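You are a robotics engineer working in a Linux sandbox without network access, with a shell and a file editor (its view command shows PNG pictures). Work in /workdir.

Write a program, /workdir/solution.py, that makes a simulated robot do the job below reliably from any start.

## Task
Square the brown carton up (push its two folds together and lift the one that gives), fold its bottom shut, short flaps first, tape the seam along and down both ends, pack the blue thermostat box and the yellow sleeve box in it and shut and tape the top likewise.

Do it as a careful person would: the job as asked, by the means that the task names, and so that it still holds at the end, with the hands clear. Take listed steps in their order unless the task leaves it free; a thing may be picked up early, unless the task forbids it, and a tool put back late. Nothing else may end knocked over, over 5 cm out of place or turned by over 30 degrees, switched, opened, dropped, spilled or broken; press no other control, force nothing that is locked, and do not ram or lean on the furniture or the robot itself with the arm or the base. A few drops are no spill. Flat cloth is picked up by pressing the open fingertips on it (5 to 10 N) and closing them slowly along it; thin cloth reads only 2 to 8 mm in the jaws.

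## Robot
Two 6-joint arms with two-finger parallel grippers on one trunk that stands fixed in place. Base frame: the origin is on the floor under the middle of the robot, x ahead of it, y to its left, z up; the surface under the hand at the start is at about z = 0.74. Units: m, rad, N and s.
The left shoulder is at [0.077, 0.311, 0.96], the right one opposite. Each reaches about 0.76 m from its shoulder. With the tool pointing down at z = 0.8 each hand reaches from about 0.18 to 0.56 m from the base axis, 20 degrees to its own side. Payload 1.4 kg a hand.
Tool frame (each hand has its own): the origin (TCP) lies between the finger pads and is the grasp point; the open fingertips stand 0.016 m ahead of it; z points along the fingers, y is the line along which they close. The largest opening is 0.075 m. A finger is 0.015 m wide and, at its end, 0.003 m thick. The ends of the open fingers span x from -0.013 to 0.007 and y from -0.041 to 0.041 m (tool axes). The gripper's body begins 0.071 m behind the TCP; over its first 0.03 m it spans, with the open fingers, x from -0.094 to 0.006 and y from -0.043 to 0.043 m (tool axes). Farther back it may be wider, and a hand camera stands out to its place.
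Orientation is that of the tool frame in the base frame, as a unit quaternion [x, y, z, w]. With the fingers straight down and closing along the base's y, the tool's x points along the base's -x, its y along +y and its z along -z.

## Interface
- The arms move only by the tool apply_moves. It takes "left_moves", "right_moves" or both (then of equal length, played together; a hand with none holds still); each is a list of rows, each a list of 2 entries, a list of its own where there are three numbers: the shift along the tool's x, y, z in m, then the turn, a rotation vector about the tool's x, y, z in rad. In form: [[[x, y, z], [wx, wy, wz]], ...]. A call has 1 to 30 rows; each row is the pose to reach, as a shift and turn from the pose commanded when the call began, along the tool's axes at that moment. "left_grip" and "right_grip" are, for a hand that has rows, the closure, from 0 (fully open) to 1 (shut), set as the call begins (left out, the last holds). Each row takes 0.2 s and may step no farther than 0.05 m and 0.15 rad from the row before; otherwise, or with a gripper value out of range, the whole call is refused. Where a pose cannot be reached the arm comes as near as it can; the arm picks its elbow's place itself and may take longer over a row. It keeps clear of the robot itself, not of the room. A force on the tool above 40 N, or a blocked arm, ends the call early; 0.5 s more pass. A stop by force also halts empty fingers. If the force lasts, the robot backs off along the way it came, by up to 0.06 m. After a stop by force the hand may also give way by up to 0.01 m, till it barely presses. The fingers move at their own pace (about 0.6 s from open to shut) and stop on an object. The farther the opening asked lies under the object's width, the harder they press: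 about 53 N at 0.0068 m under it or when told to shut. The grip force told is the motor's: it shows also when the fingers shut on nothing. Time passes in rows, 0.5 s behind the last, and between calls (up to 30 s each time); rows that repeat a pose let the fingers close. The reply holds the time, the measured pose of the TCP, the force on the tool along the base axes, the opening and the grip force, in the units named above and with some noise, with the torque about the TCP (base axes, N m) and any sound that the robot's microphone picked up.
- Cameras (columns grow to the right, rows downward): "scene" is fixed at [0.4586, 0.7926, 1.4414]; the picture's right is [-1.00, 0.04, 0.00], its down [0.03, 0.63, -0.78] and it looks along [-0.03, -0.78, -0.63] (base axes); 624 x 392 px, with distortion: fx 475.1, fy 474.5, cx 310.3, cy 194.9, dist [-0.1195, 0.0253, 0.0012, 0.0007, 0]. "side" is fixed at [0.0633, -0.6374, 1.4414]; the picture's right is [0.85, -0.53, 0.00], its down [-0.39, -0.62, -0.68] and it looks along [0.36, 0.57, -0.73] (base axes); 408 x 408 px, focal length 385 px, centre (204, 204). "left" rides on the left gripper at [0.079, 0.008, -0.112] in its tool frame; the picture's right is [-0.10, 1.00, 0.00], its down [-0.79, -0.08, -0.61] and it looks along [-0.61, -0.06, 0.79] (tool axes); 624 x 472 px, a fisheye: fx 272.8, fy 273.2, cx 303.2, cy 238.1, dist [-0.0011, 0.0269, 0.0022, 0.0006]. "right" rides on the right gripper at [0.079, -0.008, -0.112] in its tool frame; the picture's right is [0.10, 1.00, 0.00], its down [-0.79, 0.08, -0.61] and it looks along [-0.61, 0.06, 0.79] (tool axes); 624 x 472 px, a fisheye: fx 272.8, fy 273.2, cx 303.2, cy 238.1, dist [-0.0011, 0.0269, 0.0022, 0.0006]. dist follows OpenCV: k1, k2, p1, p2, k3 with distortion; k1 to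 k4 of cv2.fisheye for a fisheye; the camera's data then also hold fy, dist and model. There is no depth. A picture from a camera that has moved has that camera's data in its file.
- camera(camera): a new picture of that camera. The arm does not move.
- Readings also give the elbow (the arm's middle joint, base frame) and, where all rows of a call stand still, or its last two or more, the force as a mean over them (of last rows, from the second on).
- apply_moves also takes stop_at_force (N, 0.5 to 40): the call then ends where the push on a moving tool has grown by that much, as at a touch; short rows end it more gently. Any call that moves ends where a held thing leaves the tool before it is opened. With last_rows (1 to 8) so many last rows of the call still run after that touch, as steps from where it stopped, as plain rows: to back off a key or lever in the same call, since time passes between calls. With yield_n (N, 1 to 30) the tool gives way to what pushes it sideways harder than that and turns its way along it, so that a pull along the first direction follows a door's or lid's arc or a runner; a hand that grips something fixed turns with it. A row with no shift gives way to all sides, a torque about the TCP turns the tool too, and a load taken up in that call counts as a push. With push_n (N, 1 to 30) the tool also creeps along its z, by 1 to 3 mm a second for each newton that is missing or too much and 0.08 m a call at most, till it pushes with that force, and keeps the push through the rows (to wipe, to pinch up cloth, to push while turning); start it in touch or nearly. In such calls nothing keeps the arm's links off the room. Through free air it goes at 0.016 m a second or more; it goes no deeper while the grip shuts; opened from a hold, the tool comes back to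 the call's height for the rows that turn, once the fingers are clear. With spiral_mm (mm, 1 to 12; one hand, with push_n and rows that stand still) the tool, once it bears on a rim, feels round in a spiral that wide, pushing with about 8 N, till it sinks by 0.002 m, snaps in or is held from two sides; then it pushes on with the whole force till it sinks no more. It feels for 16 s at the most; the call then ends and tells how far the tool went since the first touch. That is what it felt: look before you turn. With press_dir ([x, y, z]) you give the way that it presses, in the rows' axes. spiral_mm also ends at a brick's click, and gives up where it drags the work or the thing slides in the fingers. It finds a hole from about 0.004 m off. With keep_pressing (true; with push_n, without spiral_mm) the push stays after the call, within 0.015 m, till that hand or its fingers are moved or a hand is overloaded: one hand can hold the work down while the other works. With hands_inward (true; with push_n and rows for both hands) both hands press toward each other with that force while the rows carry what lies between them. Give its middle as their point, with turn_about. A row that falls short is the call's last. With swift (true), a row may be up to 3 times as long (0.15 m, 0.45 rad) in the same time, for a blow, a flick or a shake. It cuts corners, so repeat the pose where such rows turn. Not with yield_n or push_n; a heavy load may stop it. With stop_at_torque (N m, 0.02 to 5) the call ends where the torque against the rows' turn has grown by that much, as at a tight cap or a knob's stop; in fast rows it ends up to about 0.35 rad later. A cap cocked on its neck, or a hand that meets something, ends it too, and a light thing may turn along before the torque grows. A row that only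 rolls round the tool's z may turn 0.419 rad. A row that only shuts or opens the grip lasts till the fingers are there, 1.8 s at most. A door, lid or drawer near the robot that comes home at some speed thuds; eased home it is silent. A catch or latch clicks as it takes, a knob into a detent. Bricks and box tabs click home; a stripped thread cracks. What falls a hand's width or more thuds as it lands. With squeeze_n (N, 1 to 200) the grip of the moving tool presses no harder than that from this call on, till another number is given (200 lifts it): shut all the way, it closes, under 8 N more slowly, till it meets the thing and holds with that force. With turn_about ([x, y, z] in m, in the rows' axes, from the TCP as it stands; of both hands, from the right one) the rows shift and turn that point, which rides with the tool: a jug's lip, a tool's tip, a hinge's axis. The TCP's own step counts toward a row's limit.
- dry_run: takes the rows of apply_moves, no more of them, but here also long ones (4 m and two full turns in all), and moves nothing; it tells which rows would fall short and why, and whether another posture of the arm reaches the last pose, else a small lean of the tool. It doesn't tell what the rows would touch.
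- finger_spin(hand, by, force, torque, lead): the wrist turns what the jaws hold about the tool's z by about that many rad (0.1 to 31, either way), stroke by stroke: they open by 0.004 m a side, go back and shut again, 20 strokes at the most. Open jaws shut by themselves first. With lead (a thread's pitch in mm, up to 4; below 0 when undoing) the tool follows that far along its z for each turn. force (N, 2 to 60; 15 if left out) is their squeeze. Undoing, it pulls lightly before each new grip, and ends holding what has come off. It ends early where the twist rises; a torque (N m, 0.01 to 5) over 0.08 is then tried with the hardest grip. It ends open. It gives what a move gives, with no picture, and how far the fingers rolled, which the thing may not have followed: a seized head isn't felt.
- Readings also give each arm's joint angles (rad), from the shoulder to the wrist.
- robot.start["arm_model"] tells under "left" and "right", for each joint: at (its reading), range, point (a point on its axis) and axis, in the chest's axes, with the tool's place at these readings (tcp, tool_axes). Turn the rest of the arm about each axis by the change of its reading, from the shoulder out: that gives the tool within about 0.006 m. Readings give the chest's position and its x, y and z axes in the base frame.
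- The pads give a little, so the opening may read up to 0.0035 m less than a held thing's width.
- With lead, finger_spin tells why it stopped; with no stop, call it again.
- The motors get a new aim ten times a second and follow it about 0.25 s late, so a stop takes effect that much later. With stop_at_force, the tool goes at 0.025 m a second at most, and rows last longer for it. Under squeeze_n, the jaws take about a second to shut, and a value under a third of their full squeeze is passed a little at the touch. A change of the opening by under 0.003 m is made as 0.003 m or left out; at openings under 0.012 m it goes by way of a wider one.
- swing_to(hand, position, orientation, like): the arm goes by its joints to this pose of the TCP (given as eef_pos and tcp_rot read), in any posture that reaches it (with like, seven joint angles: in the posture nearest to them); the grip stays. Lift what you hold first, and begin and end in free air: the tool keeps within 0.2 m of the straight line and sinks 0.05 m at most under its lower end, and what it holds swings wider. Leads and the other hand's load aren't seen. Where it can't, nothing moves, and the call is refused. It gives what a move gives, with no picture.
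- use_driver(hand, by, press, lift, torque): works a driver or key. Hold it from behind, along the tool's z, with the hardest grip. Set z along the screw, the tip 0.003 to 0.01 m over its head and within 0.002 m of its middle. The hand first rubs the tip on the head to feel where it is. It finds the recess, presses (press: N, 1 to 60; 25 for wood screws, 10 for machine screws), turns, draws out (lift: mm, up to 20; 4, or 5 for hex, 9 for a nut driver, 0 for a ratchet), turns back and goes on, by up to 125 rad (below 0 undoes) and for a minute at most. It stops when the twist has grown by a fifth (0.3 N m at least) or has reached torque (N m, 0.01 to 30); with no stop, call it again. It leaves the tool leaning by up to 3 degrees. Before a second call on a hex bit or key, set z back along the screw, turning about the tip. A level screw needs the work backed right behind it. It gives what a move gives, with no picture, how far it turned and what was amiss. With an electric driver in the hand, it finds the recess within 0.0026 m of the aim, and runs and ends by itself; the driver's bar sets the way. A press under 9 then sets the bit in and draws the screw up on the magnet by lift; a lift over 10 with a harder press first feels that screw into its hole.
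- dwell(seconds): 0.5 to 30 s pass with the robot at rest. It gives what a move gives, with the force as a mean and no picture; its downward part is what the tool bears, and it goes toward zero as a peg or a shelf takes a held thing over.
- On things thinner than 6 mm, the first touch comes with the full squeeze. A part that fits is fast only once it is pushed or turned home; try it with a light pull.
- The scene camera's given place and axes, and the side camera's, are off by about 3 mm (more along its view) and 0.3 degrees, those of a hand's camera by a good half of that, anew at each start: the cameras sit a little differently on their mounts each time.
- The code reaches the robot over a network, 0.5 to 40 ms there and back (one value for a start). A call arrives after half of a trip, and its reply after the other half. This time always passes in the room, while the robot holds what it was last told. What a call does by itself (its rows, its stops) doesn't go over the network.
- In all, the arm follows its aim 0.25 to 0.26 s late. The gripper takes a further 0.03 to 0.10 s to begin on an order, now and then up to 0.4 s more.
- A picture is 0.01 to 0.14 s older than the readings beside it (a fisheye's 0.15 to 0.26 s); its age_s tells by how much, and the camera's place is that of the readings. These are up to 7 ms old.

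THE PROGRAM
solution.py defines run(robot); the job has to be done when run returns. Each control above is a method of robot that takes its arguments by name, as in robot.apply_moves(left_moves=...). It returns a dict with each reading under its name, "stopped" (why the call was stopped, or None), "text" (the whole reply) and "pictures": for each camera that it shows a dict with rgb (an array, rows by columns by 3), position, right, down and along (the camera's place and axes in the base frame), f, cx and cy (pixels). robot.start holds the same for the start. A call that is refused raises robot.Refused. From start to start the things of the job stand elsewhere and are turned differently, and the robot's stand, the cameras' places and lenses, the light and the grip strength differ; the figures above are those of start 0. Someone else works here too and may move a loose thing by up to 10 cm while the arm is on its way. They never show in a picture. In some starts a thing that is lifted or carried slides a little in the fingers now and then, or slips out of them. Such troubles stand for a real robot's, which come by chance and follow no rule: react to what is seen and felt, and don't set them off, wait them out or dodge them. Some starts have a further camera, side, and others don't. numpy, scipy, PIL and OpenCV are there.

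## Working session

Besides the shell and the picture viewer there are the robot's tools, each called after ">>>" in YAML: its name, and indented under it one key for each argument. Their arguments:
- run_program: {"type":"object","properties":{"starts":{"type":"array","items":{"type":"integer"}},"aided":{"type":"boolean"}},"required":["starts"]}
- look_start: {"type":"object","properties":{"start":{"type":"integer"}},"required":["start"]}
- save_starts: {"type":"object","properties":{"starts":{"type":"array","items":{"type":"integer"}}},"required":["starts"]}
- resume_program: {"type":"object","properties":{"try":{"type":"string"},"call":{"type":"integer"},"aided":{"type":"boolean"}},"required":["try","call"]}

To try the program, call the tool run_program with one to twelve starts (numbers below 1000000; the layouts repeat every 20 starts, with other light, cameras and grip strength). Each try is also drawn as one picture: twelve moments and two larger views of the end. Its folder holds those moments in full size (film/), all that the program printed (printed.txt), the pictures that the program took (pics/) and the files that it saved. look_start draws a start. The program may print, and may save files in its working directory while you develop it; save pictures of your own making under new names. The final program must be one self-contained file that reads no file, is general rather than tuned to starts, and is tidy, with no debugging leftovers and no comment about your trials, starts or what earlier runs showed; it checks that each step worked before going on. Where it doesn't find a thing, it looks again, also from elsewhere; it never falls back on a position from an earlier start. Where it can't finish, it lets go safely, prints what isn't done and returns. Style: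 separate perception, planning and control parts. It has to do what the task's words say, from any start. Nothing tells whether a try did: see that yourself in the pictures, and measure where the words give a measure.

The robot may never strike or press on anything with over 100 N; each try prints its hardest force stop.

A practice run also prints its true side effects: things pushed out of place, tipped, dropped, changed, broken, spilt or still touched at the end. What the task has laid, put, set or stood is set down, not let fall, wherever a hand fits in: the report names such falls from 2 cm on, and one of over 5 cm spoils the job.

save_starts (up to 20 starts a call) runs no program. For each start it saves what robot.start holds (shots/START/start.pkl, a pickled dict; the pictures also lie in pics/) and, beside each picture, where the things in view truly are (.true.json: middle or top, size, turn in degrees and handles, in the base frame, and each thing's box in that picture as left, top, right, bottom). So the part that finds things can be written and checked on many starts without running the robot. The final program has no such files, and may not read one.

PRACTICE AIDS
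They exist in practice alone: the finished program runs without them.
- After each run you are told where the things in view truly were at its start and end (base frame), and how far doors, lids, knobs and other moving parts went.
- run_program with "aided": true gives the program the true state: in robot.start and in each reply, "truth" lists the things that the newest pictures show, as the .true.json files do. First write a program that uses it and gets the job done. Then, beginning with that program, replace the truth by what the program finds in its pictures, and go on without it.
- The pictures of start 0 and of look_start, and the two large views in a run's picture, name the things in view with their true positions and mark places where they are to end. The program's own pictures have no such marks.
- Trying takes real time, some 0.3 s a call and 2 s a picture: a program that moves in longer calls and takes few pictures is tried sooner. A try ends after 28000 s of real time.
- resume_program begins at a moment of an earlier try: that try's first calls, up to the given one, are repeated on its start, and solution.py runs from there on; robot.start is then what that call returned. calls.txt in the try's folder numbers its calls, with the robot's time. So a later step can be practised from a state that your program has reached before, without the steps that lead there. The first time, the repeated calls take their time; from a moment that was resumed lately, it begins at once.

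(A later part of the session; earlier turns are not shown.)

>>> run_program:
  starts: [2012,2013,2014,2015,2016,2017,2018,2019,2024,2027,2032,2037]
  aided: true

```text
start 2012: the program ran to its end; ended at 942 s after 511 calls; force stops 0; side effects: none; picture: runs/094_start2012/film.png
truly, at the start (base frame, m): brown carton middle [0.345, -0.226, 0.742], turned -102.0 degrees; blue thermostat box middle [0.278, 0.025, 0.76], turned 143.0 degrees; brown carton inside top [0.301, -0.217, 0.818], turned -102.0 degrees; yellow sleeve box middle [0.502, 0.158, 0.76], turned -85.0 degrees; brown carton left wall middle [0.351, -0.196, 0.748], turned to 2.0 degrees (shut 90.0, open 0.0); brown carton left bottom flap middle [0.268, -0.179, 0.748], turned to 0.0 degrees (shut 90.0, open 0.0); brown carton front bottom flap middle [0.258, -0.208, 0.742], turned to 0.0 degrees (shut 90.0, open 0.0); brown carton left top flap middle [0.434, -0.213, 0.748], turned to 0.0 degrees (shut 90.0, open 0.0); brown carton front top flap middle [0.432, -0.244, 0.742], turned to 0.0 degrees (shut 90.0, open 0.0); brown carton back wall middle [0.315, -0.373, 0.751], turned to 178.0 degrees (shut 90.0, open 0.0); brown carton back bottom flap middle [0.228, -0.355, 0.751], turned to 0.0 degrees (shut 90.0, open 0.0); brown carton right wall middle [0.309, -0.402, 0.744], turned to 2.0 degrees (shut 90.0, open 0.0); brown carton back top flap middle [0.402, -0.391, 0.751], turned to 0.0 degrees (shut 90.0, open 0.0); brown carton right bottom flap middle [0.226, -0.385, 0.744], turned to -0.0 degrees (shut 90.0, open 0.0); leaflet middle [0.602, -0.258, 0.873], turned -105.0 degrees; red tape gun middle [0.454, -0.584, 0.769], turned -5.0 degrees
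truly, at the end (base frame, m): brown carton middle [0.453, -0.06, 0.792], turned -59.0 degrees; red tape gun middle [0.45, -0.585, 0.769], turned -5.0 degrees; brown carton right top flap middle [0.423, -0.159, 0.839], turned to 90.0 degrees (shut 90.0, open 0.0); brown carton right wall middle [0.443, -0.191, 0.792], turned to 89.5 degrees (shut 90.0, open 0.0); brown carton back top flap middle [0.355, -0.121, 0.843], turned to 90.3 degrees (shut 90.0, open 0.0); brown carton back wall middle [0.322, -0.14, 0.792], turned to 90.5 degrees (shut 90.0, open 0.0); brown carton back bottom flap middle [0.355, -0.121, 0.742], turned to 90.0 degrees (shut 90.0, open 0.0); brown carton front top flap middle [0.42, -0.079, 0.843], turned to 90.3 degrees (shut 90.0, open 0.0)
truly, parts that move: brown carton left wall turns from 90 (shut) to 0 (open) degrees: 2 at the start, 2 to 130.4 on the way, 89.5 at the end; brown carton left bottom flap turns from 90 (shut) to 0 (open) degrees: 0 at the start, 0 to 99.4 on the way, 89.7 at the end; brown carton front bottom flap turns from 90 (shut) to 0 (open) degrees: 0 at the start, 0 to 90.3 on the way, 90 at the end; brown carton left top flap turns from 90 (shut) to 0 (open) degrees: 0 at the start, -0.7 to 97.9 on the way, 90 at the end; brown carton front top flap turns from 90 (shut) to 0 (open) degrees: 0 at the start, -25.7 to 90.3 on the way, 90.3 at the end; brown carton back wall turns from 90 (shut) to 0 (open) degrees: 178 at the start, 49.6 to 178 on the way, 90.5 at the end; brown carton back bottom flap turns from 90 (shut) to 0 (open) degrees: 0 at the start, -34.9 to 90.3 on the way, 90 at the end; brown carton right wall turns from 90 (shut) to 0 (open) degrees: 2 at the start, 2 to 130.4 on the way, 89.5 at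 the end

start 2013: the program ran to its end; ended at 801 s after 453 calls; force stops 0; side effects: none; picture: runs/094_start2013/film.png
truly, at the start (base frame, m): brown carton middle [0.288, -0.223, 0.742], turned -65.0 degrees; blue thermostat box middle [0.458, -0.011, 0.76], turned -38.0 degrees; brown carton inside top [0.248, -0.242, 0.818], turned -65.0 degrees; yellow sleeve box middle [0.304, 0.138, 0.76], turned -156.0 degrees; brown carton back wall middle [0.353, -0.358, 0.751], turned to 178.0 degrees (shut 90.0, open 0.0); brown carton right wall middle [0.366, -0.385, 0.744], turned to 2.0 degrees (shut 90.0, open 0.0); brown carton back bottom flap middle [0.273, -0.396, 0.751], turned to 0.0 degrees (shut 90.0, open 0.0); brown carton right bottom flap middle [0.289, -0.422, 0.744], turned to -0.0 degrees (shut 90.0, open 0.0); brown carton back top flap middle [0.433, -0.32, 0.751], turned to 0.0 degrees (shut 90.0, open 0.0); brown carton front bottom flap middle [0.208, -0.261, 0.742], turned to 0.0 degrees (shut 90.0, open 0.0); brown carton left wall middle [0.275, -0.195, 0.748], turned to 2.0 degrees (shut 90.0, open 0.0); brown carton front top flap middle [0.369, -0.184, 0.742], turned to 0.0 degrees (shut 90.0, open 0.0); brown carton left bottom flap middle [0.199, -0.232, 0.748], turned to 0.0 degrees (shut 90.0, open 0.0); brown carton left top flap middle [0.352, -0.159, 0.748], turned to 0.0 degrees (shut 90.0, open 0.0); red tape gun middle [0.463, -0.631, 0.769], turned 15.0 degrees; leaflet middle [0.685, -0.221, 0.873], turned -91.0 degrees
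truly, at the end (base frame, m): brown carton middle [0.481, -0.063, 0.792], turned -59.0 degrees; red tape gun middle [0.462, -0.632, 0.769], turned 15.0 degrees; brown carton right top flap middle [0.452, -0.162, 0.839], turned to 90.0 degrees (shut 90.0, open 0.0); brown carton back wall middle [0.351, -0.144, 0.792], turned to 90.4 degrees (shut 90.0, open 0.0); brown carton back top flap middle [0.383, -0.124, 0.843], turned to 90.3 degrees (shut 90.0, open 0.0); brown carton right wall middle [0.472, -0.195, 0.792], turned to 89.6 degrees (shut 90.0, open 0.0); brown carton back bottom flap middle [0.383, -0.124, 0.742], turned to 90.0 degrees (shut 90.0, open 0.0)
truly, parts that move: brown carton back wall turns from 90 (shut) to 0 (open) degrees: 178 at the start, 48.3 to 178 on the way, 90.4 at the end; brown carton right wall turns from 90 (shut) to 0 (open) degrees: 2 at the start, 2 to 131.7 on the way, 89.6 at the end; brown carton back bottom flap turns from 90 (shut) to 0 (open) degrees: 0 at the start, -22.7 to 90.2 on the way, 90 at the end; brown carton right bottom flap turns from 90 (shut) to 0 (open) degrees: -0 at the start, -1.9 to 98.8 on the way, 89.7 at the end; brown carton back top flap turns from 90 (shut) to 0 (open) degrees: 0 at the start, -0.6 to 90.3 on the way, 90.3 at the end; brown carton front bottom flap turns from 90 (shut) to 0 (open) degrees: 0 at the start, -1.5 to 90.3 on the way, 90 at the end; brown carton left wall turns from 90 (shut) to 0 (open) degrees: 2 at the start, 2 to 131.7 on the way, 89.6 at the end; brown carton front top flap turns from 90 (shut) to 0 (open) degrees: 0 at the start, -0.5 to 90.3 on the way, 90.3 at the end

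start 2014: the program ran to its end; ended at 841 s after 467 calls; force stops 0; side effects: none; picture: runs/094_start2014/film.png
truly, at the start (base frame, m): brown carton middle [0.445, -0.255, 0.742], turned -90.0 degrees; blue thermostat box middle [0.468, -0.081, 0.76], turned -20.0 degrees; brown carton inside top [0.4, -0.255, 0.818], turned -90.0 degrees; yellow sleeve box middle [0.517, 0.081, 0.76], turned -88.0 degrees; brown carton left bottom flap middle [0.36, -0.225, 0.748], turned to 0.0 degrees (shut 90.0, open 0.0); brown carton front bottom flap middle [0.356, -0.255, 0.742], turned to 0.0 degrees (shut 90.0, open 0.0); brown carton left wall middle [0.445, -0.225, 0.748], turned to 2.0 degrees (shut 90.0, open 0.0); brown carton back bottom flap middle [0.356, -0.405, 0.751], turned to 0.0 degrees (shut 90.0, open 0.0); brown carton right bottom flap middle [0.36, -0.435, 0.744], turned to -0.0 degrees (shut 90.0, open 0.0); brown carton back wall middle [0.445, -0.405, 0.751], turned to 178.0 degrees (shut 90.0, open 0.0); brown carton right wall middle [0.445, -0.435, 0.744], turned to 2.0 degrees (shut 90.0, open 0.0); brown carton left top flap middle [0.53, -0.225, 0.748], turned to 0.0 degrees (shut 90.0, open 0.0); brown carton front top flap middle [0.534, -0.255, 0.742], turned to 0.0 degrees (shut 90.0, open 0.0); brown carton back top flap middle [0.534, -0.405, 0.751], turned to 0.0 degrees (shut 90.0, open 0.0)
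truly, at the end (base frame, m): brown carton middle [0.451, -0.059, 0.792], turned -57.0 degrees; brown carton right top flap middle [0.424, -0.159, 0.839], turned to 90.0 degrees (shut 90.0, open 0.0); red tape gun middle [0.477, -0.688, 0.769], turned 5.0 degrees; brown carton right wall middle [0.445, -0.191, 0.792], turned to 89.6 degrees (shut 90.0, open 0.0); brown carton back wall middle [0.322, -0.143, 0.792], turned to 90.4 degrees (shut 90.0, open 0.0); brown carton back top flap middle [0.355, -0.122, 0.843], turned to 90.3 degrees (shut 90.0, open 0.0); brown carton back bottom flap middle [0.355, -0.122, 0.742], turned to 90.0 degrees (shut 90.0, open 0.0); brown carton front top flap middle [0.419, -0.079, 0.843], turned to 90.3 degrees (shut 90.0, open 0.0)
truly, parts that move: brown carton left bottom flap turns from 90 (shut) to 0 (open) degrees: 0 at the start, 0 to 104.2 on the way, 89.7 at the end; brown carton front bottom flap turns from 90 (shut) to 0 (open) degrees: 0 at the start, -1.5 to 90.3 on the way, 90 at the end; brown carton left wall turns from 90 (shut) to 0 (open) degrees: 2 at the start, 2 to 132.3 on the way, 89.6 at the end; brown carton back bottom flap turns from 90 (shut) to 0 (open) degrees: 0 at the start, -24.3 to 90.3 on the way, 90 at the end; brown carton right bottom flap turns from 90 (shut) to 0 (open) degrees: -0 at the start, -1.2 to 100.4 on the way, 89.7 at the end; brown carton back wall turns from 90 (shut) to 0 (open) degrees: 178 at the start, 47.7 to 178 on the way, 90.4 at the end; brown carton right wall turns from 90 (shut) to 0 (open) degrees: 2 at the start, 2 to 132.3 on the way, 89.6 at the end; brown carton left top flap turns from 90 (shut) to 0 (open) degrees: 0 at the start, -1.3 to 98.2 on the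 way, 90 at the end

start 2015: the program ran to its end; ended at 807 s after 442 calls; force stops 0; side effects: none; picture: runs/094_start2015/film.png
truly, at the start (base frame, m): brown carton middle [0.47, -0.241, 0.742], turned -89.0 degrees; blue thermostat box middle [0.514, -0.06, 0.76], turned 163.0 degrees; brown carton inside top [0.425, -0.242, 0.818], turned -89.0 degrees; yellow sleeve box middle [0.422, 0.086, 0.76], turned -17.0 degrees; brown carton left bottom flap middle [0.384, -0.212, 0.748], turned to 0.0 degrees (shut 90.0, open 0.0); brown carton front bottom flap middle [0.381, -0.242, 0.742], turned to 0.0 degrees (shut 90.0, open 0.0); brown carton back bottom flap middle [0.383, -0.392, 0.751], turned to 0.0 degrees (shut 90.0, open 0.0); brown carton left wall middle [0.469, -0.211, 0.748], turned to 2.0 degrees (shut 90.0, open 0.0); brown carton back wall middle [0.472, -0.391, 0.751], turned to 178.0 degrees (shut 90.0, open 0.0); brown carton left top flap middle [0.554, -0.209, 0.748], turned to 0.0 degrees (shut 90.0, open 0.0); brown carton front top flap middle [0.559, -0.239, 0.742], turned to 0.0 degrees (shut 90.0, open 0.0); brown carton back top flap middle [0.561, -0.389, 0.751], turned to 0.0 degrees (shut 90.0, open 0.0)
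truly, at the end (base frame, m): brown carton middle [0.452, -0.056, 0.792], turned -54.0 degrees; red tape gun middle [0.462, -0.592, 0.769], turned -2.0 degrees; brown carton right top flap middle [0.431, -0.157, 0.839], turned to 90.0 degrees (shut 90.0, open 0.0); brown carton back wall middle [0.329, -0.147, 0.792], turned to 90.4 degrees (shut 90.0, open 0.0); brown carton back top flap middle [0.359, -0.124, 0.843], turned to 90.3 degrees (shut 90.0, open 0.0); brown carton right wall middle [0.453, -0.188, 0.792], turned to 89.6 degrees (shut 90.0, open 0.0); brown carton back bottom flap middle [0.359, -0.124, 0.742], turned to 90.0 degrees (shut 90.0, open 0.0); brown carton front top flap middle [0.421, -0.078, 0.843], turned to 90.3 degrees (shut 90.0, open 0.0)
truly, parts that move: brown carton left bottom flap turns from 90 (shut) to 0 (open) degrees: 0 at the start, 0 to 104.8 on the way, 89.7 at the end; brown carton front bottom flap turns from 90 (shut) to 0 (open) degrees: 0 at the start, 0 to 90.3 on the way, 90 at the end; brown carton back bottom flap turns from 90 (shut) to 0 (open) degrees: 0 at the start, -23.5 to 90.3 on the way, 90 at the end; brown carton left wall turns from 90 (shut) to 0 (open) degrees: 2 at the start, 2 to 132.8 on the way, 89.6 at the end; brown carton back wall turns from 90 (shut) to 0 (open) degrees: 178 at the start, 47.2 to 178 on the way, 90.4 at the end; brown carton left top flap turns from 90 (shut) to 0 (open) degrees: 0 at the start, -1.2 to 98.3 on the way, 90 at the end; brown carton front top flap turns from 90 (shut) to 0 (open) degrees: 0 at the start, -16.7 to 90.3 on the way, 90.3 at the end; brown carton back top flap turns from 90 (shut) to 0 (open) degrees: 0 at the start, -0.3 to 90.3 on the way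, 90.3 at the end

start 2016: the program ran to its end; ended at 790 s after 442 calls; force stops 0; side effects: none; picture: runs/094_start2016/film.png
truly, at the start (base frame, m): brown carton middle [0.423, -0.257, 0.742], turned -121.0 degrees; blue thermostat box middle [0.394, -0.022, 0.76], turned 124.0 degrees; brown carton inside top [0.385, -0.233, 0.818], turned -121.0 degrees; yellow sleeve box middle [0.606, 0.042, 0.76], turned -168.0 degrees; brown carton back wall middle [0.346, -0.385, 0.751], turned to 178.0 degrees (shut 90.0, open 0.0); brown carton back bottom flap middle [0.27, -0.339, 0.751], turned to 0.0 degrees (shut 90.0, open 0.0); brown carton front bottom flap middle [0.347, -0.21, 0.742], turned to 0.0 degrees (shut 90.0, open 0.0); brown carton left wall middle [0.439, -0.231, 0.748], turned to 2.0 degrees (shut 90.0, open 0.0); brown carton left bottom flap middle [0.366, -0.187, 0.748], turned to 0.0 degrees (shut 90.0, open 0.0); brown carton right bottom flap middle [0.257, -0.366, 0.744], turned to -0.0 degrees (shut 90.0, open 0.0); brown carton back top flap middle [0.421, -0.431, 0.751], turned to 0.0 degrees (shut 90.0, open 0.0); brown carton front top flap middle [0.499, -0.303, 0.742], turned to 0.0 degrees (shut 90.0, open 0.0); brown carton left top flap middle [0.512, -0.275, 0.748], turned to 0.0 degrees (shut 90.0, open 0.0); leaflet middle [0.759, -0.255, 0.873], turned -97.0 degrees
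truly, at the end (base frame, m): brown carton middle [0.464, -0.063, 0.792], turned -60.0 degrees; brown carton right top flap middle [0.433, -0.161, 0.839], turned to 90.0 degrees (shut 90.0, open 0.0); red tape gun middle [0.469, -0.699, 0.769], turned -6.0 degrees; brown carton right wall middle [0.452, -0.194, 0.792], turned to 89.5 degrees (shut 90.0, open 0.0); brown carton back wall middle [0.332, -0.141, 0.792], turned to 90.5 degrees (shut 90.0, open 0.0); brown carton back top flap middle [0.365, -0.122, 0.843], turned to 90.3 degrees (shut 90.0, open 0.0); brown carton back bottom flap middle [0.365, -0.122, 0.742], turned to 90.0 degrees (shut 90.0, open 0.0)
truly, parts that move: brown carton back wall turns from 90 (shut) to 0 (open) degrees: 178 at the start, 49 to 178 on the way, 90.5 at the end; brown carton back bottom flap turns from 90 (shut) to 0 (open) degrees: 0 at the start, -22.7 to 90.3 on the way, 90 at the end; brown carton front bottom flap turns from 90 (shut) to 0 (open) degrees: 0 at the start, 0 to 90.3 on the way, 90 at the end; brown carton left wall turns from 90 (shut) to 0 (open) degrees: 2 at the start, 2 to 131 on the way, 89.5 at the end; brown carton left bottom flap turns from 90 (shut) to 0 (open) degrees: 0 at the start, 0 to 101.8 on the way, 89.7 at the end; brown carton right bottom flap turns from 90 (shut) to 0 (open) degrees: -0 at the start, -2.3 to 97 on the way, 89.7 at the end; brown carton back top flap turns from 90 (shut) to 0 (open) degrees: 0 at the start, -0.6 to 90.3 on the way, 90.3 at the end; brown carton front top flap turns from 90 (shut) to 0 (open) degrees: 0 at the start, -1.4 to 90.3 on the way, 90.3 at the end

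start 2017: the program ran to its end; ended at 858 s after 483 calls; force stops 0; side effects: none; picture: runs/094_start2017/film.png
truly, at the start (base frame, m): brown carton middle [0.445, -0.255, 0.742], turned -90.0 degrees; blue thermostat box middle [0.609, -0.119, 0.76], turned -86.0 degrees; brown carton inside top [0.4, -0.255, 0.818], turned -90.0 degrees; yellow sleeve box middle [0.482, 0.125, 0.76], turned -111.0 degrees; brown carton left bottom flap middle [0.36, -0.225, 0.748], turned to 0.0 degrees (shut 90.0, open 0.0); brown carton front bottom flap middle [0.356, -0.255, 0.742], turned to 0.0 degrees (shut 90.0, open 0.0); brown carton back bottom flap middle [0.356, -0.405, 0.751], turned to 0.0 degrees (shut 90.0, open 0.0); brown carton left wall middle [0.445, -0.225, 0.748], turned to 2.0 degrees (shut 90.0, open 0.0); brown carton right bottom flap middle [0.36, -0.435, 0.744], turned to -0.0 degrees (shut 90.0, open 0.0); brown carton back wall middle [0.445, -0.405, 0.751], turned to 178.0 degrees (shut 90.0, open 0.0); brown carton right wall middle [0.445, -0.435, 0.744], turned to 2.0 degrees (shut 90.0, open 0.0); brown carton left top flap middle [0.53, -0.225, 0.748], turned to 0.0 degrees (shut 90.0, open 0.0); brown carton front top flap middle [0.534, -0.255, 0.742], turned to 0.0 degrees (shut 90.0, open 0.0); brown carton back top flap middle [0.534, -0.405, 0.751], turned to 0.0 degrees (shut 90.0, open 0.0)
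truly, at the end (base frame, m): brown carton middle [0.45, -0.057, 0.792], turned -54.0 degrees; brown carton right top flap middle [0.429, -0.158, 0.839], turned to 90.0 degrees (shut 90.0, open 0.0); brown carton back wall middle [0.326, -0.148, 0.792], turned to 90.4 degrees (shut 90.0, open 0.0); brown carton back top flap middle [0.357, -0.125, 0.843], turned to 90.3 degrees (shut 90.0, open 0.0); red tape gun middle [0.484, -0.69, 0.769], turned 10.0 degrees; brown carton right wall middle [0.451, -0.189, 0.792], turned to 89.6 degrees (shut 90.0, open 0.0); brown carton back bottom flap middle [0.357, -0.125, 0.742], turned to 90.0 degrees (shut 90.0, open 0.0); brown carton front top flap middle [0.419, -0.079, 0.843], turned to 90.3 degrees (shut 90.0, open 0.0)
truly, parts that move: brown carton left bottom flap turns from 90 (shut) to 0 (open) degrees: 0 at the start, 0 to 104.8 on the way, 89.7 at the end; brown carton front bottom flap turns from 90 (shut) to 0 (open) degrees: 0 at the start, -1.5 to 90.3 on the way, 90 at the end; brown carton back bottom flap turns from 90 (shut) to 0 (open) degrees: 0 at the start, -23.5 to 90.3 on the way, 90 at the end; brown carton left wall turns from 90 (shut) to 0 (open) degrees: 2 at the start, 2 to 133 on the way, 89.6 at the end; brown carton right bottom flap turns from 90 (shut) to 0 (open) degrees: -0 at the start, -1.8 to 99.5 on the way, 89.7 at the end; brown carton back wall turns from 90 (shut) to 0 (open) degrees: 178 at the start, 47 to 178 on the way, 90.4 at the end; brown carton right wall turns from 90 (shut) to 0 (open) degrees: 2 at the start, 2 to 133 on the way, 89.6 at the end; brown carton left top flap turns from 90 (shut) to 0 (open) degrees: 0 at the start, -1.3 to 98.1 on the way, 90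 at the end

start 2018: the program ran to its end; ended at 761 s after 416 calls; force stops 0; side effects: none; picture: runs/094_start2018/film.png
truly, at the start (base frame, m): brown carton middle [0.295, -0.155, 0.742], turned -90.0 degrees; blue thermostat box middle [0.447, 0.05, 0.76], turned -2.0 degrees; brown carton inside top [0.25, -0.155, 0.818], turned -90.0 degrees; yellow sleeve box middle [0.309, 0.179, 0.76], turned -102.0 degrees; brown carton back top flap middle [0.384, -0.305, 0.751], turned to 0.0 degrees (shut 90.0, open 0.0); brown carton back wall middle [0.295, -0.305, 0.751], turned to 178.0 degrees (shut 90.0, open 0.0); brown carton right top flap middle [0.38, -0.335, 0.744], turned to -0.0 degrees (shut 90.0, open 0.0); brown carton right wall middle [0.295, -0.335, 0.744], turned to 2.0 degrees (shut 90.0, open 0.0); brown carton front top flap middle [0.384, -0.155, 0.742], turned to 0.0 degrees (shut 90.0, open 0.0); brown carton left top flap middle [0.38, -0.125, 0.748], turned to 0.0 degrees (shut 90.0, open 0.0); brown carton left wall middle [0.295, -0.125, 0.748], turned to 2.0 degrees (shut 90.0, open 0.0); brown carton back bottom flap middle [0.206, -0.305, 0.751], turned to 0.0 degrees (shut 90.0, open 0.0); brown carton right bottom flap middle [0.21, -0.335, 0.744], turned to -0.0 degrees (shut 90.0, open 0.0); brown carton front bottom flap middle [0.206, -0.155, 0.742], turned to 0.0 degrees (shut 90.0, open 0.0); brown carton left bottom flap middle [0.21, -0.125, 0.748], turned to 0.0 degrees (shut 90.0, open 0.0); leaflet middle [0.669, -0.25, 0.873], turned -90.0 degrees
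truly, at the end (base frame, m): brown carton middle [0.45, -0.059, 0.792], turned -54.0 degrees; red tape gun middle [0.333, -0.595, 0.769], turned 9.0 degrees; brown carton right top flap middle [0.428, -0.16, 0.839], turned to 90.0 degrees (shut 90.0, open 0.0); brown carton back wall middle [0.326, -0.149, 0.792], turned to 90.4 degrees (shut 90.0, open 0.0); brown carton back top flap middle [0.357, -0.127, 0.843], turned to 90.3 degrees (shut 90.0, open 0.0); brown carton right wall middle [0.45, -0.191, 0.792], turned to 89.6 degrees (shut 90.0, open 0.0); brown carton back bottom flap middle [0.357, -0.127, 0.742], turned to 90.0 degrees (shut 90.0, open 0.0); brown carton front top flap middle [0.419, -0.081, 0.843], turned to 90.3 degrees (shut 90.0, open 0.0)
truly, parts that move: brown carton back top flap turns from 90 (shut) to 0 (open) degrees: 0 at the start, 0 to 90.3 on the way, 90.3 at the end; brown carton back wall turns from 90 (shut) to 0 (open) degrees: 178 at the start, 49.3 to 178 on the way, 90.4 at the end; brown carton right top flap turns from 90 (shut) to 0 (open) degrees: -0 at the start, -0 to 94.6 on the way, 90 at the end; brown carton right wall turns from 90 (shut) to 0 (open) degrees: 2 at the start, 2 to 130.7 on the way, 89.6 at the end; brown carton front top flap turns from 90 (shut) to 0 (open) degrees: 0 at the start, -21 to 90.3 on the way, 90.3 at the end; brown carton left top flap turns from 90 (shut) to 0 (open) degrees: 0 at the start, -0.6 to 97.8 on the way, 90 at the end; brown carton left wall turns from 90 (shut) to 0 (open) degrees: 2 at the start, 2 to 130.7 on the way, 89.6 at the end; brown carton back bottom flap turns from 90 (shut) to 0 (open) degrees: 0 at the start, -43.2 to 90.3 on the way, 90 at the end

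start 2019: the program ran to its end; ended at 806 s after 445 calls; force stops 0; side effects: none; picture: runs/094_start2019/film.png
truly, at the start (base frame, m): brown carton middle [0.4, -0.152, 0.742], turned -87.0 degrees; blue thermostat box middle [0.406, 0.105, 0.76], turned -89.0 degrees; brown carton inside top [0.356, -0.154, 0.818], turned -87.0 degrees; yellow sleeve box middle [0.52, 0.207, 0.76], turned -124.0 degrees; brown carton front bottom flap middle [0.312, -0.157, 0.742], turned to 0.0 degrees (shut 90.0, open 0.0); brown carton back bottom flap middle [0.32, -0.306, 0.751], turned to 0.0 degrees (shut 90.0, open 0.0); brown carton left bottom flap middle [0.314, -0.127, 0.748], turned to 0.0 degrees (shut 90.0, open 0.0); brown carton back wall middle [0.408, -0.302, 0.751], turned to 178.0 degrees (shut 90.0, open 0.0); brown carton left wall middle [0.399, -0.122, 0.748], turned to 2.0 degrees (shut 90.0, open 0.0); brown carton right bottom flap middle [0.325, -0.336, 0.744], turned to -0.0 degrees (shut 90.0, open 0.0); brown carton front top flap middle [0.489, -0.147, 0.742], turned to 0.0 degrees (shut 90.0, open 0.0); brown carton left top flap middle [0.484, -0.118, 0.748], turned to 0.0 degrees (shut 90.0, open 0.0); brown carton back top flap middle [0.497, -0.297, 0.751], turned to 0.0 degrees (shut 90.0, open 0.0); red tape gun middle [0.515, -0.572, 0.769], turned 17.0 degrees
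truly, at the end (base frame, m): brown carton middle [0.453, -0.06, 0.792], turned -53.0 degrees; red tape gun middle [0.515, -0.574, 0.769], turned 17.0 degrees; brown carton back wall middle [0.33, -0.152, 0.792], turned to 90.4 degrees (shut 90.0, open 0.0); brown carton right top flap middle [0.432, -0.162, 0.839], turned to 89.8 degrees (shut 90.0, open 0.0); brown carton back top flap middle [0.36, -0.13, 0.843], turned to 90.1 degrees (shut 90.0, open 0.0); brown carton right wall middle [0.455, -0.192, 0.792], turned to 89.6 degrees (shut 90.0, open 0.0); brown carton back bottom flap middle [0.36, -0.13, 0.742], turned to 90.0 degrees (shut 90.0, open 0.0); brown carton front top flap middle [0.422, -0.083, 0.843], turned to 90.1 degrees (shut 90.0, open 0.0)
truly, parts that move: brown carton front bottom flap turns from 90 (shut) to 0 (open) degrees: 0 at the start, -0.8 to 90.3 on the way, 90 at the end; brown carton back bottom flap turns from 90 (shut) to 0 (open) degrees: 0 at the start, -23.4 to 90.3 on the way, 90 at the end; brown carton left bottom flap turns from 90 (shut) to 0 (open) degrees: 0 at the start, 0 to 102.7 on the way, 89.7 at the end; brown carton back wall turns from 90 (shut) to 0 (open) degrees: 178 at the start, 47.8 to 178 on the way, 90.4 at the end; brown carton left wall turns from 90 (shut) to 0 (open) degrees: 2 at the start, 2 to 132.2 on the way, 89.6 at the end; brown carton right bottom flap turns from 90 (shut) to 0 (open) degrees: -0 at the start, -1.5 to 97.5 on the way, 89.7 at the end; brown carton front top flap turns from 90 (shut) to 0 (open) degrees: 0 at the start, -23.9 to 90.1 on the way, 90.1 at the end; brown carton left top flap turns from 90 (shut) to 0 (open) degrees: 0 at the start, -1 to 98 on the way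, 89.8 at the end

start 2024: the program ran to its end; ended at 807 s after 452 calls; force stops 0; side effects: none; picture: runs/094_start2024/film.png
truly, at the start (base frame, m): brown carton middle [0.314, -0.172, 0.742], turned -84.0 degrees; blue thermostat box middle [0.305, 0.028, 0.76], turned -161.0 degrees; brown carton inside top [0.27, -0.177, 0.818], turned -84.0 degrees; yellow sleeve box middle [0.371, 0.174, 0.76], turned 172.0 degrees; brown carton back wall middle [0.33, -0.321, 0.751], turned to 178.0 degrees (shut 90.0, open 0.0); brown carton back bottom flap middle [0.241, -0.33, 0.751], turned to 0.0 degrees (shut 90.0, open 0.0); brown carton left wall middle [0.311, -0.142, 0.748], turned to 2.0 degrees (shut 90.0, open 0.0); brown carton right wall middle [0.333, -0.351, 0.744], turned to 2.0 degrees (shut 90.0, open 0.0); brown carton front bottom flap middle [0.226, -0.181, 0.742], turned to 0.0 degrees (shut 90.0, open 0.0); brown carton back top flap middle [0.418, -0.312, 0.751], turned to 0.0 degrees (shut 90.0, open 0.0); brown carton left bottom flap middle [0.227, -0.151, 0.748], turned to 0.0 degrees (shut 90.0, open 0.0); brown carton right bottom flap middle [0.248, -0.36, 0.744], turned to -0.0 degrees (shut 90.0, open 0.0); brown carton front top flap middle [0.403, -0.163, 0.742], turned to 0.0 degrees (shut 90.0, open 0.0); brown carton left top flap middle [0.396, -0.133, 0.748], turned to 0.0 degrees (shut 90.0, open 0.0); brown carton right top flap middle [0.417, -0.342, 0.744], turned to -0.0 degrees (shut 90.0, open 0.0); leaflet middle [0.586, -0.114, 0.873], turned -89.0 degrees
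truly, at the end (base frame, m): brown carton middle [0.421, -0.038, 0.792], turned -55.0 degrees; red tape gun middle [0.368, -0.586, 0.769], turned -12.0 degrees; brown carton right top flap middle [0.397, -0.139, 0.839], turned to 90.0 degrees (shut 90.0, open 0.0); brown carton right wall middle [0.419, -0.17, 0.792], turned to 89.5 degrees (shut 90.0, open 0.0); brown carton back top flap middle [0.327, -0.105, 0.843], turned to 90.3 degrees (shut 90.0, open 0.0); brown carton back wall middle [0.295, -0.126, 0.792], turned to 90.5 degrees (shut 90.0, open 0.0)
truly, parts that move: brown carton back wall turns from 90 (shut) to 0 (open) degrees: 178 at the start, 48.9 to 178 on the way, 90.5 at the end; brown carton back bottom flap turns from 90 (shut) to 0 (open) degrees: 0 at the start, -44 to 90.3 on the way, 90 at the end; brown carton left wall turns from 90 (shut) to 0 (open) degrees: 2 at the start, 2 to 131.1 on the way, 89.5 at the end; brown carton right wall turns from 90 (shut) to 0 (open) degrees: 2 at the start, 2 to 131.1 on the way, 89.5 at the end; brown carton front bottom flap turns from 90 (shut) to 0 (open) degrees: 0 at the start, -0.1 to 90.3 on the way, 90 at the end; brown carton back top flap turns from 90 (shut) to 0 (open) degrees: 0 at the start, 0 to 90.3 on the way, 90.3 at the end; brown carton left bottom flap turns from 90 (shut) to 0 (open) degrees: 0 at the start, 0 to 99.1 on the way, 89.7 at the end; brown carton right bottom flap turns from 90 (shut) to 0 (open) degrees: -0 at the start, -0 to 95.2 on the way, 89.7 at the end

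start 2027: the program ran to its end; ended at 868 s after 474 calls; force stops 0; side effects: none; picture: runs/094_start2027/film.png
truly, at the start (base frame, m): brown carton middle [0.381, -0.248, 0.742], turned -60.0 degrees; blue thermostat box middle [0.63, -0.067, 0.76], turned -34.0 degrees; brown carton inside top [0.342, -0.271, 0.818], turned -60.0 degrees; yellow sleeve box middle [0.441, -0.027, 0.76], turned 6.0 degrees; brown carton front bottom flap middle [0.304, -0.293, 0.742], turned to 0.0 degrees (shut 90.0, open 0.0); brown carton left bottom flap middle [0.292, -0.265, 0.748], turned to 0.0 degrees (shut 90.0, open 0.0); brown carton back bottom flap middle [0.379, -0.423, 0.751], turned to 0.0 degrees (shut 90.0, open 0.0); brown carton left wall middle [0.365, -0.222, 0.748], turned to 2.0 degrees (shut 90.0, open 0.0); brown carton back wall middle [0.456, -0.378, 0.751], turned to 178.0 degrees (shut 90.0, open 0.0); brown carton left top flap middle [0.439, -0.18, 0.748], turned to 0.0 degrees (shut 90.0, open 0.0); brown carton front top flap middle [0.457, -0.204, 0.742], turned to 0.0 degrees (shut 90.0, open 0.0); brown carton back top flap middle [0.533, -0.334, 0.751], turned to 0.0 degrees (shut 90.0, open 0.0)
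truly, at the end (base frame, m): brown carton middle [0.45, -0.056, 0.792], turned -55.0 degrees; brown carton right top flap middle [0.427, -0.156, 0.839], turned to 90.0 degrees (shut 90.0, open 0.0); brown carton back wall middle [0.325, -0.145, 0.792], turned to 90.4 degrees (shut 90.0, open 0.0); brown carton back top flap middle [0.356, -0.123, 0.843], turned to 90.3 degrees (shut 90.0, open 0.0); brown carton right wall middle [0.449, -0.188, 0.792], turned to 89.6 degrees (shut 90.0, open 0.0); red tape gun middle [0.515, -0.666, 0.769], turned 20.0 degrees; brown carton back bottom flap middle [0.356, -0.123, 0.742], turned to 90.0 degrees (shut 90.0, open 0.0)
truly, parts that move: brown carton front bottom flap turns from 90 (shut) to 0 (open) degrees: 0 at the start, -1.5 to 90.3 on the way, 90 at the end; brown carton left bottom flap turns from 90 (shut) to 0 (open) degrees: 0 at the start, 0 to 101.6 on the way, 89.7 at the end; brown carton back bottom flap turns from 90 (shut) to 0 (open) degrees: 0 at the start, -23.1 to 90.3 on the way, 90 at the end; brown carton left wall turns from 90 (shut) to 0 (open) degrees: 2 at the start, 2 to 130.7 on the way, 89.6 at the end; brown carton back wall turns from 90 (shut) to 0 (open) degrees: 178 at the start, 49.3 to 178 on the way, 90.4 at the end; brown carton left top flap turns from 90 (shut) to 0 (open) degrees: 0 at the start, -1.4 to 97.8 on the way, 90 at the end; brown carton front top flap turns from 90 (shut) to 0 (open) degrees: 0 at the start, -3.2 to 90.3 on the way, 90.3 at the end; brown carton back top flap turns from 90 (shut) to 0 (open) degrees: 0 at the start, -0.4 to 90.3 on the way, 90.3 at the end

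start 2032: the program ran to its end; ended at 822 s after 454 calls; force stops 0; side effects: none; picture: runs/094_start2032/film.png
truly, at the start (base frame, m): brown carton middle [0.345, -0.226, 0.742], turned -102.0 degrees; blue thermostat box middle [0.278, 0.025, 0.76], turned 143.0 degrees; brown carton inside top [0.301, -0.217, 0.818], turned -102.0 degrees; yellow sleeve box middle [0.502, 0.158, 0.76], turned -85.0 degrees; brown carton left wall middle [0.351, -0.196, 0.748], turned to 2.0 degrees (shut 90.0, open 0.0); brown carton left bottom flap middle [0.268, -0.179, 0.748], turned to 0.0 degrees (shut 90.0, open 0.0); brown carton front bottom flap middle [0.258, -0.208, 0.742], turned to 0.0 degrees (shut 90.0, open 0.0); brown carton left top flap middle [0.434, -0.213, 0.748], turned to 0.0 degrees (shut 90.0, open 0.0); brown carton front top flap middle [0.432, -0.244, 0.742], turned to 0.0 degrees (shut 90.0, open 0.0); brown carton back wall middle [0.315, -0.373, 0.751], turned to 178.0 degrees (shut 90.0, open 0.0); brown carton back bottom flap middle [0.228, -0.355, 0.751], turned to 0.0 degrees (shut 90.0, open 0.0); brown carton back top flap middle [0.402, -0.391, 0.751], turned to 0.0 degrees (shut 90.0, open 0.0); brown carton right wall middle [0.309, -0.402, 0.744], turned to 2.0 degrees (shut 90.0, open 0.0); leaflet middle [0.602, -0.258, 0.873], turned -105.0 degrees; brown carton right bottom flap middle [0.226, -0.385, 0.744], turned to -0.0 degrees (shut 90.0, open 0.0); brown carton right top flap middle [0.392, -0.419, 0.744], turned to -0.0 degrees (shut 90.0, open 0.0)
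truly, at the end (base frame, m): brown carton middle [0.45, -0.064, 0.792], turned -58.0 degrees; red tape gun middle [0.45, -0.585, 0.769], turned -5.0 degrees; brown carton right top flap middle [0.422, -0.164, 0.839], turned to 89.9 degrees (shut 90.0, open 0.0); brown carton right wall middle [0.443, -0.196, 0.792], turned to 89.5 degrees (shut 90.0, open 0.0); brown carton back wall middle [0.321, -0.148, 0.792], turned to 90.5 degrees (shut 90.0, open 0.0); brown carton back top flap middle [0.353, -0.127, 0.843], turned to 90.2 degrees (shut 90.0, open 0.0); leaflet middle [0.604, -0.259, 0.873], turned -106.0 degrees; brown carton back bottom flap middle [0.353, -0.127, 0.742], turned to 90.0 degrees (shut 90.0, open 0.0); brown carton front top flap middle [0.418, -0.085, 0.843], turned to 90.2 degrees (shut 90.0, open 0.0)
truly, parts that move: brown carton left wall turns from 90 (shut) to 0 (open) degrees: 2 at the start, 2 to 131.5 on the way, 89.5 at the end; brown carton left bottom flap turns from 90 (shut) to 0 (open) degrees: 0 at the start, 0 to 103.3 on the way, 89.7 at the end; brown carton front bottom flap turns from 90 (shut) to 0 (open) degrees: 0 at the start, -1.5 to 90.3 on the way, 90 at the end; brown carton left top flap turns from 90 (shut) to 0 (open) degrees: 0 at the start, -0.2 to 98 on the way, 89.9 at the end; brown carton front top flap turns from 90 (shut) to 0 (open) degrees: 0 at the start, -24.5 to 90.2 on the way, 90.2 at the end; brown carton back wall turns from 90 (shut) to 0 (open) degrees: 178 at the start, 48.5 to 178 on the way, 90.5 at the end; brown carton back bottom flap turns from 90 (shut) to 0 (open) degrees: 0 at the start, -35.3 to 90.3 on the way, 90 at the end; brown carton back top flap turns from 90 (shut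) to 0 (open) degrees: 0 at the start, -0.2 to 90.3 on the way, 90.2 at the end

start 2037: the program ran to its end; ended at 881 s after 491 calls; force stops 0; side effects: none; picture: runs/094_start2037/film.png
truly, at the start (base frame, m): brown carton middle [0.445, -0.255, 0.742], turned -90.0 degrees; blue thermostat box middle [0.609, -0.119, 0.76], turned -86.0 degrees; brown carton inside top [0.4, -0.255, 0.818], turned -90.0 degrees; yellow sleeve box middle [0.482, 0.125, 0.76], turned -111.0 degrees; brown carton back bottom flap middle [0.356, -0.405, 0.751], turned to 0.0 degrees (shut 90.0, open 0.0); brown carton front bottom flap middle [0.356, -0.255, 0.742], turned to 0.0 degrees (shut 90.0, open 0.0); brown carton left bottom flap middle [0.36, -0.225, 0.748], turned to 0.0 degrees (shut 90.0, open 0.0); brown carton back wall middle [0.445, -0.405, 0.751], turned to 178.0 degrees (shut 90.0, open 0.0); brown carton left wall middle [0.445, -0.225, 0.748], turned to 2.0 degrees (shut 90.0, open 0.0); brown carton back top flap middle [0.534, -0.405, 0.751], turned to 0.0 degrees (shut 90.0, open 0.0); brown carton front top flap middle [0.534, -0.255, 0.742], turned to 0.0 degrees (shut 90.0, open 0.0); brown carton left top flap middle [0.53, -0.225, 0.748], turned to 0.0 degrees (shut 90.0, open 0.0); red tape gun middle [0.484, -0.691, 0.769], turned 10.0 degrees
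truly, at the end (base frame, m): brown carton middle [0.457, -0.057, 0.792], turned -55.0 degrees; brown carton right top flap middle [0.434, -0.158, 0.839], turned to 90.0 degrees (shut 90.0, open 0.0); brown carton back wall middle [0.332, -0.146, 0.792], turned to 90.4 degrees (shut 90.0, open 0.0); brown carton back top flap middle [0.363, -0.124, 0.843], turned to 90.3 degrees (shut 90.0, open 0.0); red tape gun middle [0.487, -0.688, 0.769], turned 11.0 degrees; brown carton right wall middle [0.456, -0.189, 0.792], turned to 89.6 degrees (shut 90.0, open 0.0); brown carton back bottom flap middle [0.363, -0.124, 0.742], turned to 90.0 degrees (shut 90.0, open 0.0); brown carton front top flap middle [0.426, -0.079, 0.843], turned to 90.3 degrees (shut 90.0, open 0.0)
truly, parts that move: brown carton back bottom flap turns from 90 (shut) to 0 (open) degrees: 0 at the start, -22.9 to 90.3 on the way, 90 at the end; brown carton front bottom flap turns from 90 (shut) to 0 (open) degrees: 0 at the start, -1.5 to 90.3 on the way, 90 at the end; brown carton left bottom flap turns from 90 (shut) to 0 (open) degrees: 0 at the start, 0 to 101.2 on the way, 89.7 at the end; brown carton back wall turns from 90 (shut) to 0 (open) degrees: 178 at the start, 49.2 to 178 on the way, 90.4 at the end; brown carton left wall turns from 90 (shut) to 0 (open) degrees: 2 at the start, 2 to 130.8 on the way, 89.6 at the end; brown carton back top flap turns from 90 (shut) to 0 (open) degrees: 0 at the start, -0.4 to 90.3 on the way, 90.3 at the end; brown carton front top flap turns from 90 (shut) to 0 (open) degrees: 0 at the start, -17.6 to 90.3 on the way, 90.3 at the end; brown carton left top flap turns from 90 (shut) to 0 (open) degrees: 0 at the start, -1.7 to 97.9 on the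 way, 90 at the end
```

```bash
cd /workdir; dev/sm 094; wc -c runs/094*/printed.txt | tail -1; grep -h "^tape" runs/094*/log.txt | cut -c1-140
```

```text
start2012:
 s14 [398] !! retry the tape does not catch on the carton
start2013:
start2014:
start2015:
start2016:
start2017:
start2018:
start2019:
start2024:
start2027:
 s3 [59] TEXT ['stopped in row 5 (right hand): the held thing left the tool
 s3 [59] !! retry a move stopped: stopped in row 5 (right hand): the held thing left the tool
start2032:
start2037:
 s3 [70] TEXT ['stopped in row 5 (right hand): the held thing left the tool
 s3 [70] !! retry a move stopped: stopped in row 5 (right hand): the held thing left the tool
0 total
tape [41. 31. 39. 89. 91. 92. 94. 90. 92. 86. 84. 80. 76. 76. 77. 76. 74.]
tape [ 1. -0. 60.  0.  4. 40.  3.  2.  0.  2. -0.  1.  2. -1.  0.  0.  2.]
tape [ 1.  0. 60.  1.  4. 51.  4. 15. 18. 12.  0.  0. 10.  6.  5.  9.  2.]
tape [63. 61. 57. 79. 78. 76. 89. 83. 82. 81. 82. 78. 79. 79. 81. 79. 78.]
tape [47. 38. 37. 93. 95. 95. 75. 74. 75. 76. 76. 77. 75. 77. 78. 78. 77.]
tape [39. 25. 38. 82. 77. 72. 76. 75. 74. 74. 75. 73. 74. 74. 73. 74. 74.]
tape [68. 66. 67. 88. 91. 93. 75. 75. 75. 75. 78. 77. 78. 76. 76. 75. 73.]
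tape [59. 49. 58. 82. 84. 84. 85. 87. 83. 84. 79. 78. 76. 75. 75. 75. 76.]
tape [45. 56. 58. 88. 94. 97. 75. 78. 75. 76. 77. 77. 77. 77. 76. 78. 79.]
tape [24. 21. 46. 90. 83. 75. 77. 76. 76. 77. 79. 76. 76. 76. 77. 77. 78.]
tape [62. 59. 59. 87. 90. 94. 71. 77. 79. 77. 77. 80. 79. 81. 81. 80. 83.]
tape [51. 52. 60. 94. 83. 80. 63. 78. 79. 80. 81. 84. 81. 80. 80. 78. 84.]
tape [ 55.  57.  59.  93.  95.  98.  69.  65.  57. -inf -inf -inf -20. -17. -17. -16. -14.]
tape [55. 58. 59. 93. 95. 98. 81. 79. 81. 83. 80. 82. 81. 83. 82. 79. 79.]
tape [ 49.  47.  51.  89.  91.  79. -inf -inf -inf -inf -inf -17. -16. -15. -15. -14. -12.]
tape [49. 47. 50. 89. 91. 80. 81. 79. 80. 79. 80. 80. 78. 77. 73. 72. 70.]
tape [44. 37. 23. 83. 89. 90. 70. 75. 77. 81. 80. 81. 83. 82. 82. 83. 79.]
tape [27. 31. 46. 70. 65. 61. 74. 73. 75. 79. 80. 82. 80. 79. 79. 77. 79.]
tape [54. 56. 53. 88. 90. 91. 83. 80. 80. 80. 80. 79. 79. 79. 79. 80. 83.]
tape [39. 39. 59. 87. 86. 82. 83. 80. 78. 77. 77. 76. 77. 77. 78. 92. 82.]
tape [ 52.  61.  63.  92.  92.  91.  69. -inf -inf -inf -inf -inf -10. -10. -10.  -9. -10.]
tape [52. 61. 63. 92. 92. 91. 72. 72. 72. 78. 77. 78. 76. 76. 76. 75. 74.]
tape [53. 40. 47. 86. 86. 78.  0. -3. -4. -5. -4. -2.  1.  8. 14. 19. -7.]
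tape [52. 53. 49. 88. 86. 79. 59. 58. 64. 63. 64. 82. 79. 84. 81. 79. 81.]
tape [ 81.  79.  77.  82. 108.  94.  74.  71.  69.  67.  66.  65.  63.  62.  61.  59.  52.]
tape [67. 67. 64. 82. 82. 84. 80. 77. 74. 73. 72. 70. 68. 68. 67. 64. 63.]
tape [44. 33. 39. 89. 91. 88. 86. 85. 83. 81. 77. 74. 73. 71. 72. 74. 76.]
tape [43. 31. 33. 79. 76. 69. 79. 78. 77. 77. 76. 76. 76. 76. 78. 77. 77.]
tape [61. 62. 59. 92. 95. 95. 83. 84. 82. 83. 83. 83. 83. 81. 81. 81. 81.]
tape [56. 53. 55. 91. 89. 86. 83. 83. 83. 81. 82. 81. 81. 80. 80. 79. 79.]
```

```bash
cd /workdir && dev/lq 094_start2012 378 490 | cut -c1-190 | grep -v "^choose" | head -130
```

```text
# [379] fit63 carton q=.96 x=.393 y=-.100 yaw=29 near=36 far=44 sd2.5 f[-2 -2 0] n[-3 0 0] l[-2 -1 0] r[-4 -1 0] | btf=36 fbf
# [383] fit64 carton q=.96 x=.385 y=-.099 yaw=31 sd3.7 f[-2 -1 0] n[-3 1 0] l[-2 1 0] r[-3 0 0] | btf=90 fbf=90 ftf=86 ltf=90
# [387] fit65 tape g q=.97 x=.448 y=-.590 yaw=35 sd2.3 err [-1. -1. 0.] yaw .0 tilt 0 handle [-2. -0. 0.]
# [393] fit66 tape g q=.40 x=.018 y=-.016 z=.044 yaw=-1 pitch=-48 roll=180 sd1.3 err [-32. -15. 0.] yaw 1.1 tilt 112 handle [
!! retry the tape does not catch on the carton
# [409] fit67 tape g q=.44 x=.029 y=-.016 z=.050 yaw=-0 pitch=-36 roll=180 sd1.8 err [-6. -2. 22.] yaw .1 tilt 6 handle [-1. 
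# [415] fit68 tape g q=.97 x=.457 y=-.590 yaw=35 sd2.3 err [-3. 0. 0.] yaw -.3 tilt 0 handle [-3. -0. 0.]
# [420] fit69 carton q=.88 x=.383 y=-.102 yaw=31 sd3.8 f[-5 -3 0] n[-5 -2 0] r[-5 -2 0] | bbf=90 btf=52 ftf=52 rbf=90 rtf=87
# [428] fit70 carton q=.82 x=.385 y=-.098 yaw=32 near=52 left=66 far=51 right=48 sd1.9 f[-3 2 0] n[-3 2 0] l[-3 2 0] r[-2 3 0
# [434] fit71 carton q=.89 x=.386 y=-.098 yaw=31 near=52 left=77 far=51 right=64 sd1.3 f[-2 1 0] n[-2 2 0] l[-2 2 0] r[-2 2 0
# [436] fit72 tape g q=.86 x=.456 y=-.588 yaw=34 sd18.1 err [-4. 2. 0.] yaw -.6 tilt 0 handle [-5. 3. 0.]
# [440] fit73 tape g q=.94 x=.460 y=-.587 yaw=35 sd2.8 err [-0. 3. 0.] yaw -.3 tilt 0 handle [-1. 3. 0.]
# [444] fit74 carton q=.94 x=.386 y=-.099 yaw=31 near=53 left=77 far=52 right=75 sd2.5 f[-1 -1 0] n[-2 1 0] l[-1 1 0] r[-2 0 
# [448] fit75 carton q=.91 x=.384 y=-.101 yaw=31 sd3.7 f[-3 -2 0] n[-4 0 0] l[-3 0 0] r[-5 -1 0] | btf=90 fbf=90 ftf=89 ltf=9
# [452] fit76 tape g q=.96 x=.458 y=-.590 yaw=35 sd2.4 err [-2. 0. 0.] yaw -.4 tilt 0 handle [-3. 0. 0.]
# [458] fit77 tape g q=1.00 x=.059 y=-.017 z=.043 yaw=-0 pitch=-15 roll=180 sd1.5 err [ 1. 1. -4.] yaw -6.5 tilt 93 handle [ 
 TEXT ['heard: rip']
 TEXT ['heard: rip, rip']
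 TEXT ['heard: rip, rip, snap, rip']
 TEXT ['heard: snap']
# [479] fit78 tape g q=1.00 x=.060 y=-.018 z=.044 yaw=-0 pitch=-14 roll=181 sd1.4 err [-0. -0. -1.] yaw -.2 tilt 1 handle [ 1
# [485] fit79 tape g q=.97 x=.454 y=-.591 yaw=34 sd2.4 err [-2. -0. 0.] yaw -.2 tilt 0 handle [-2. 1. 0.]
```

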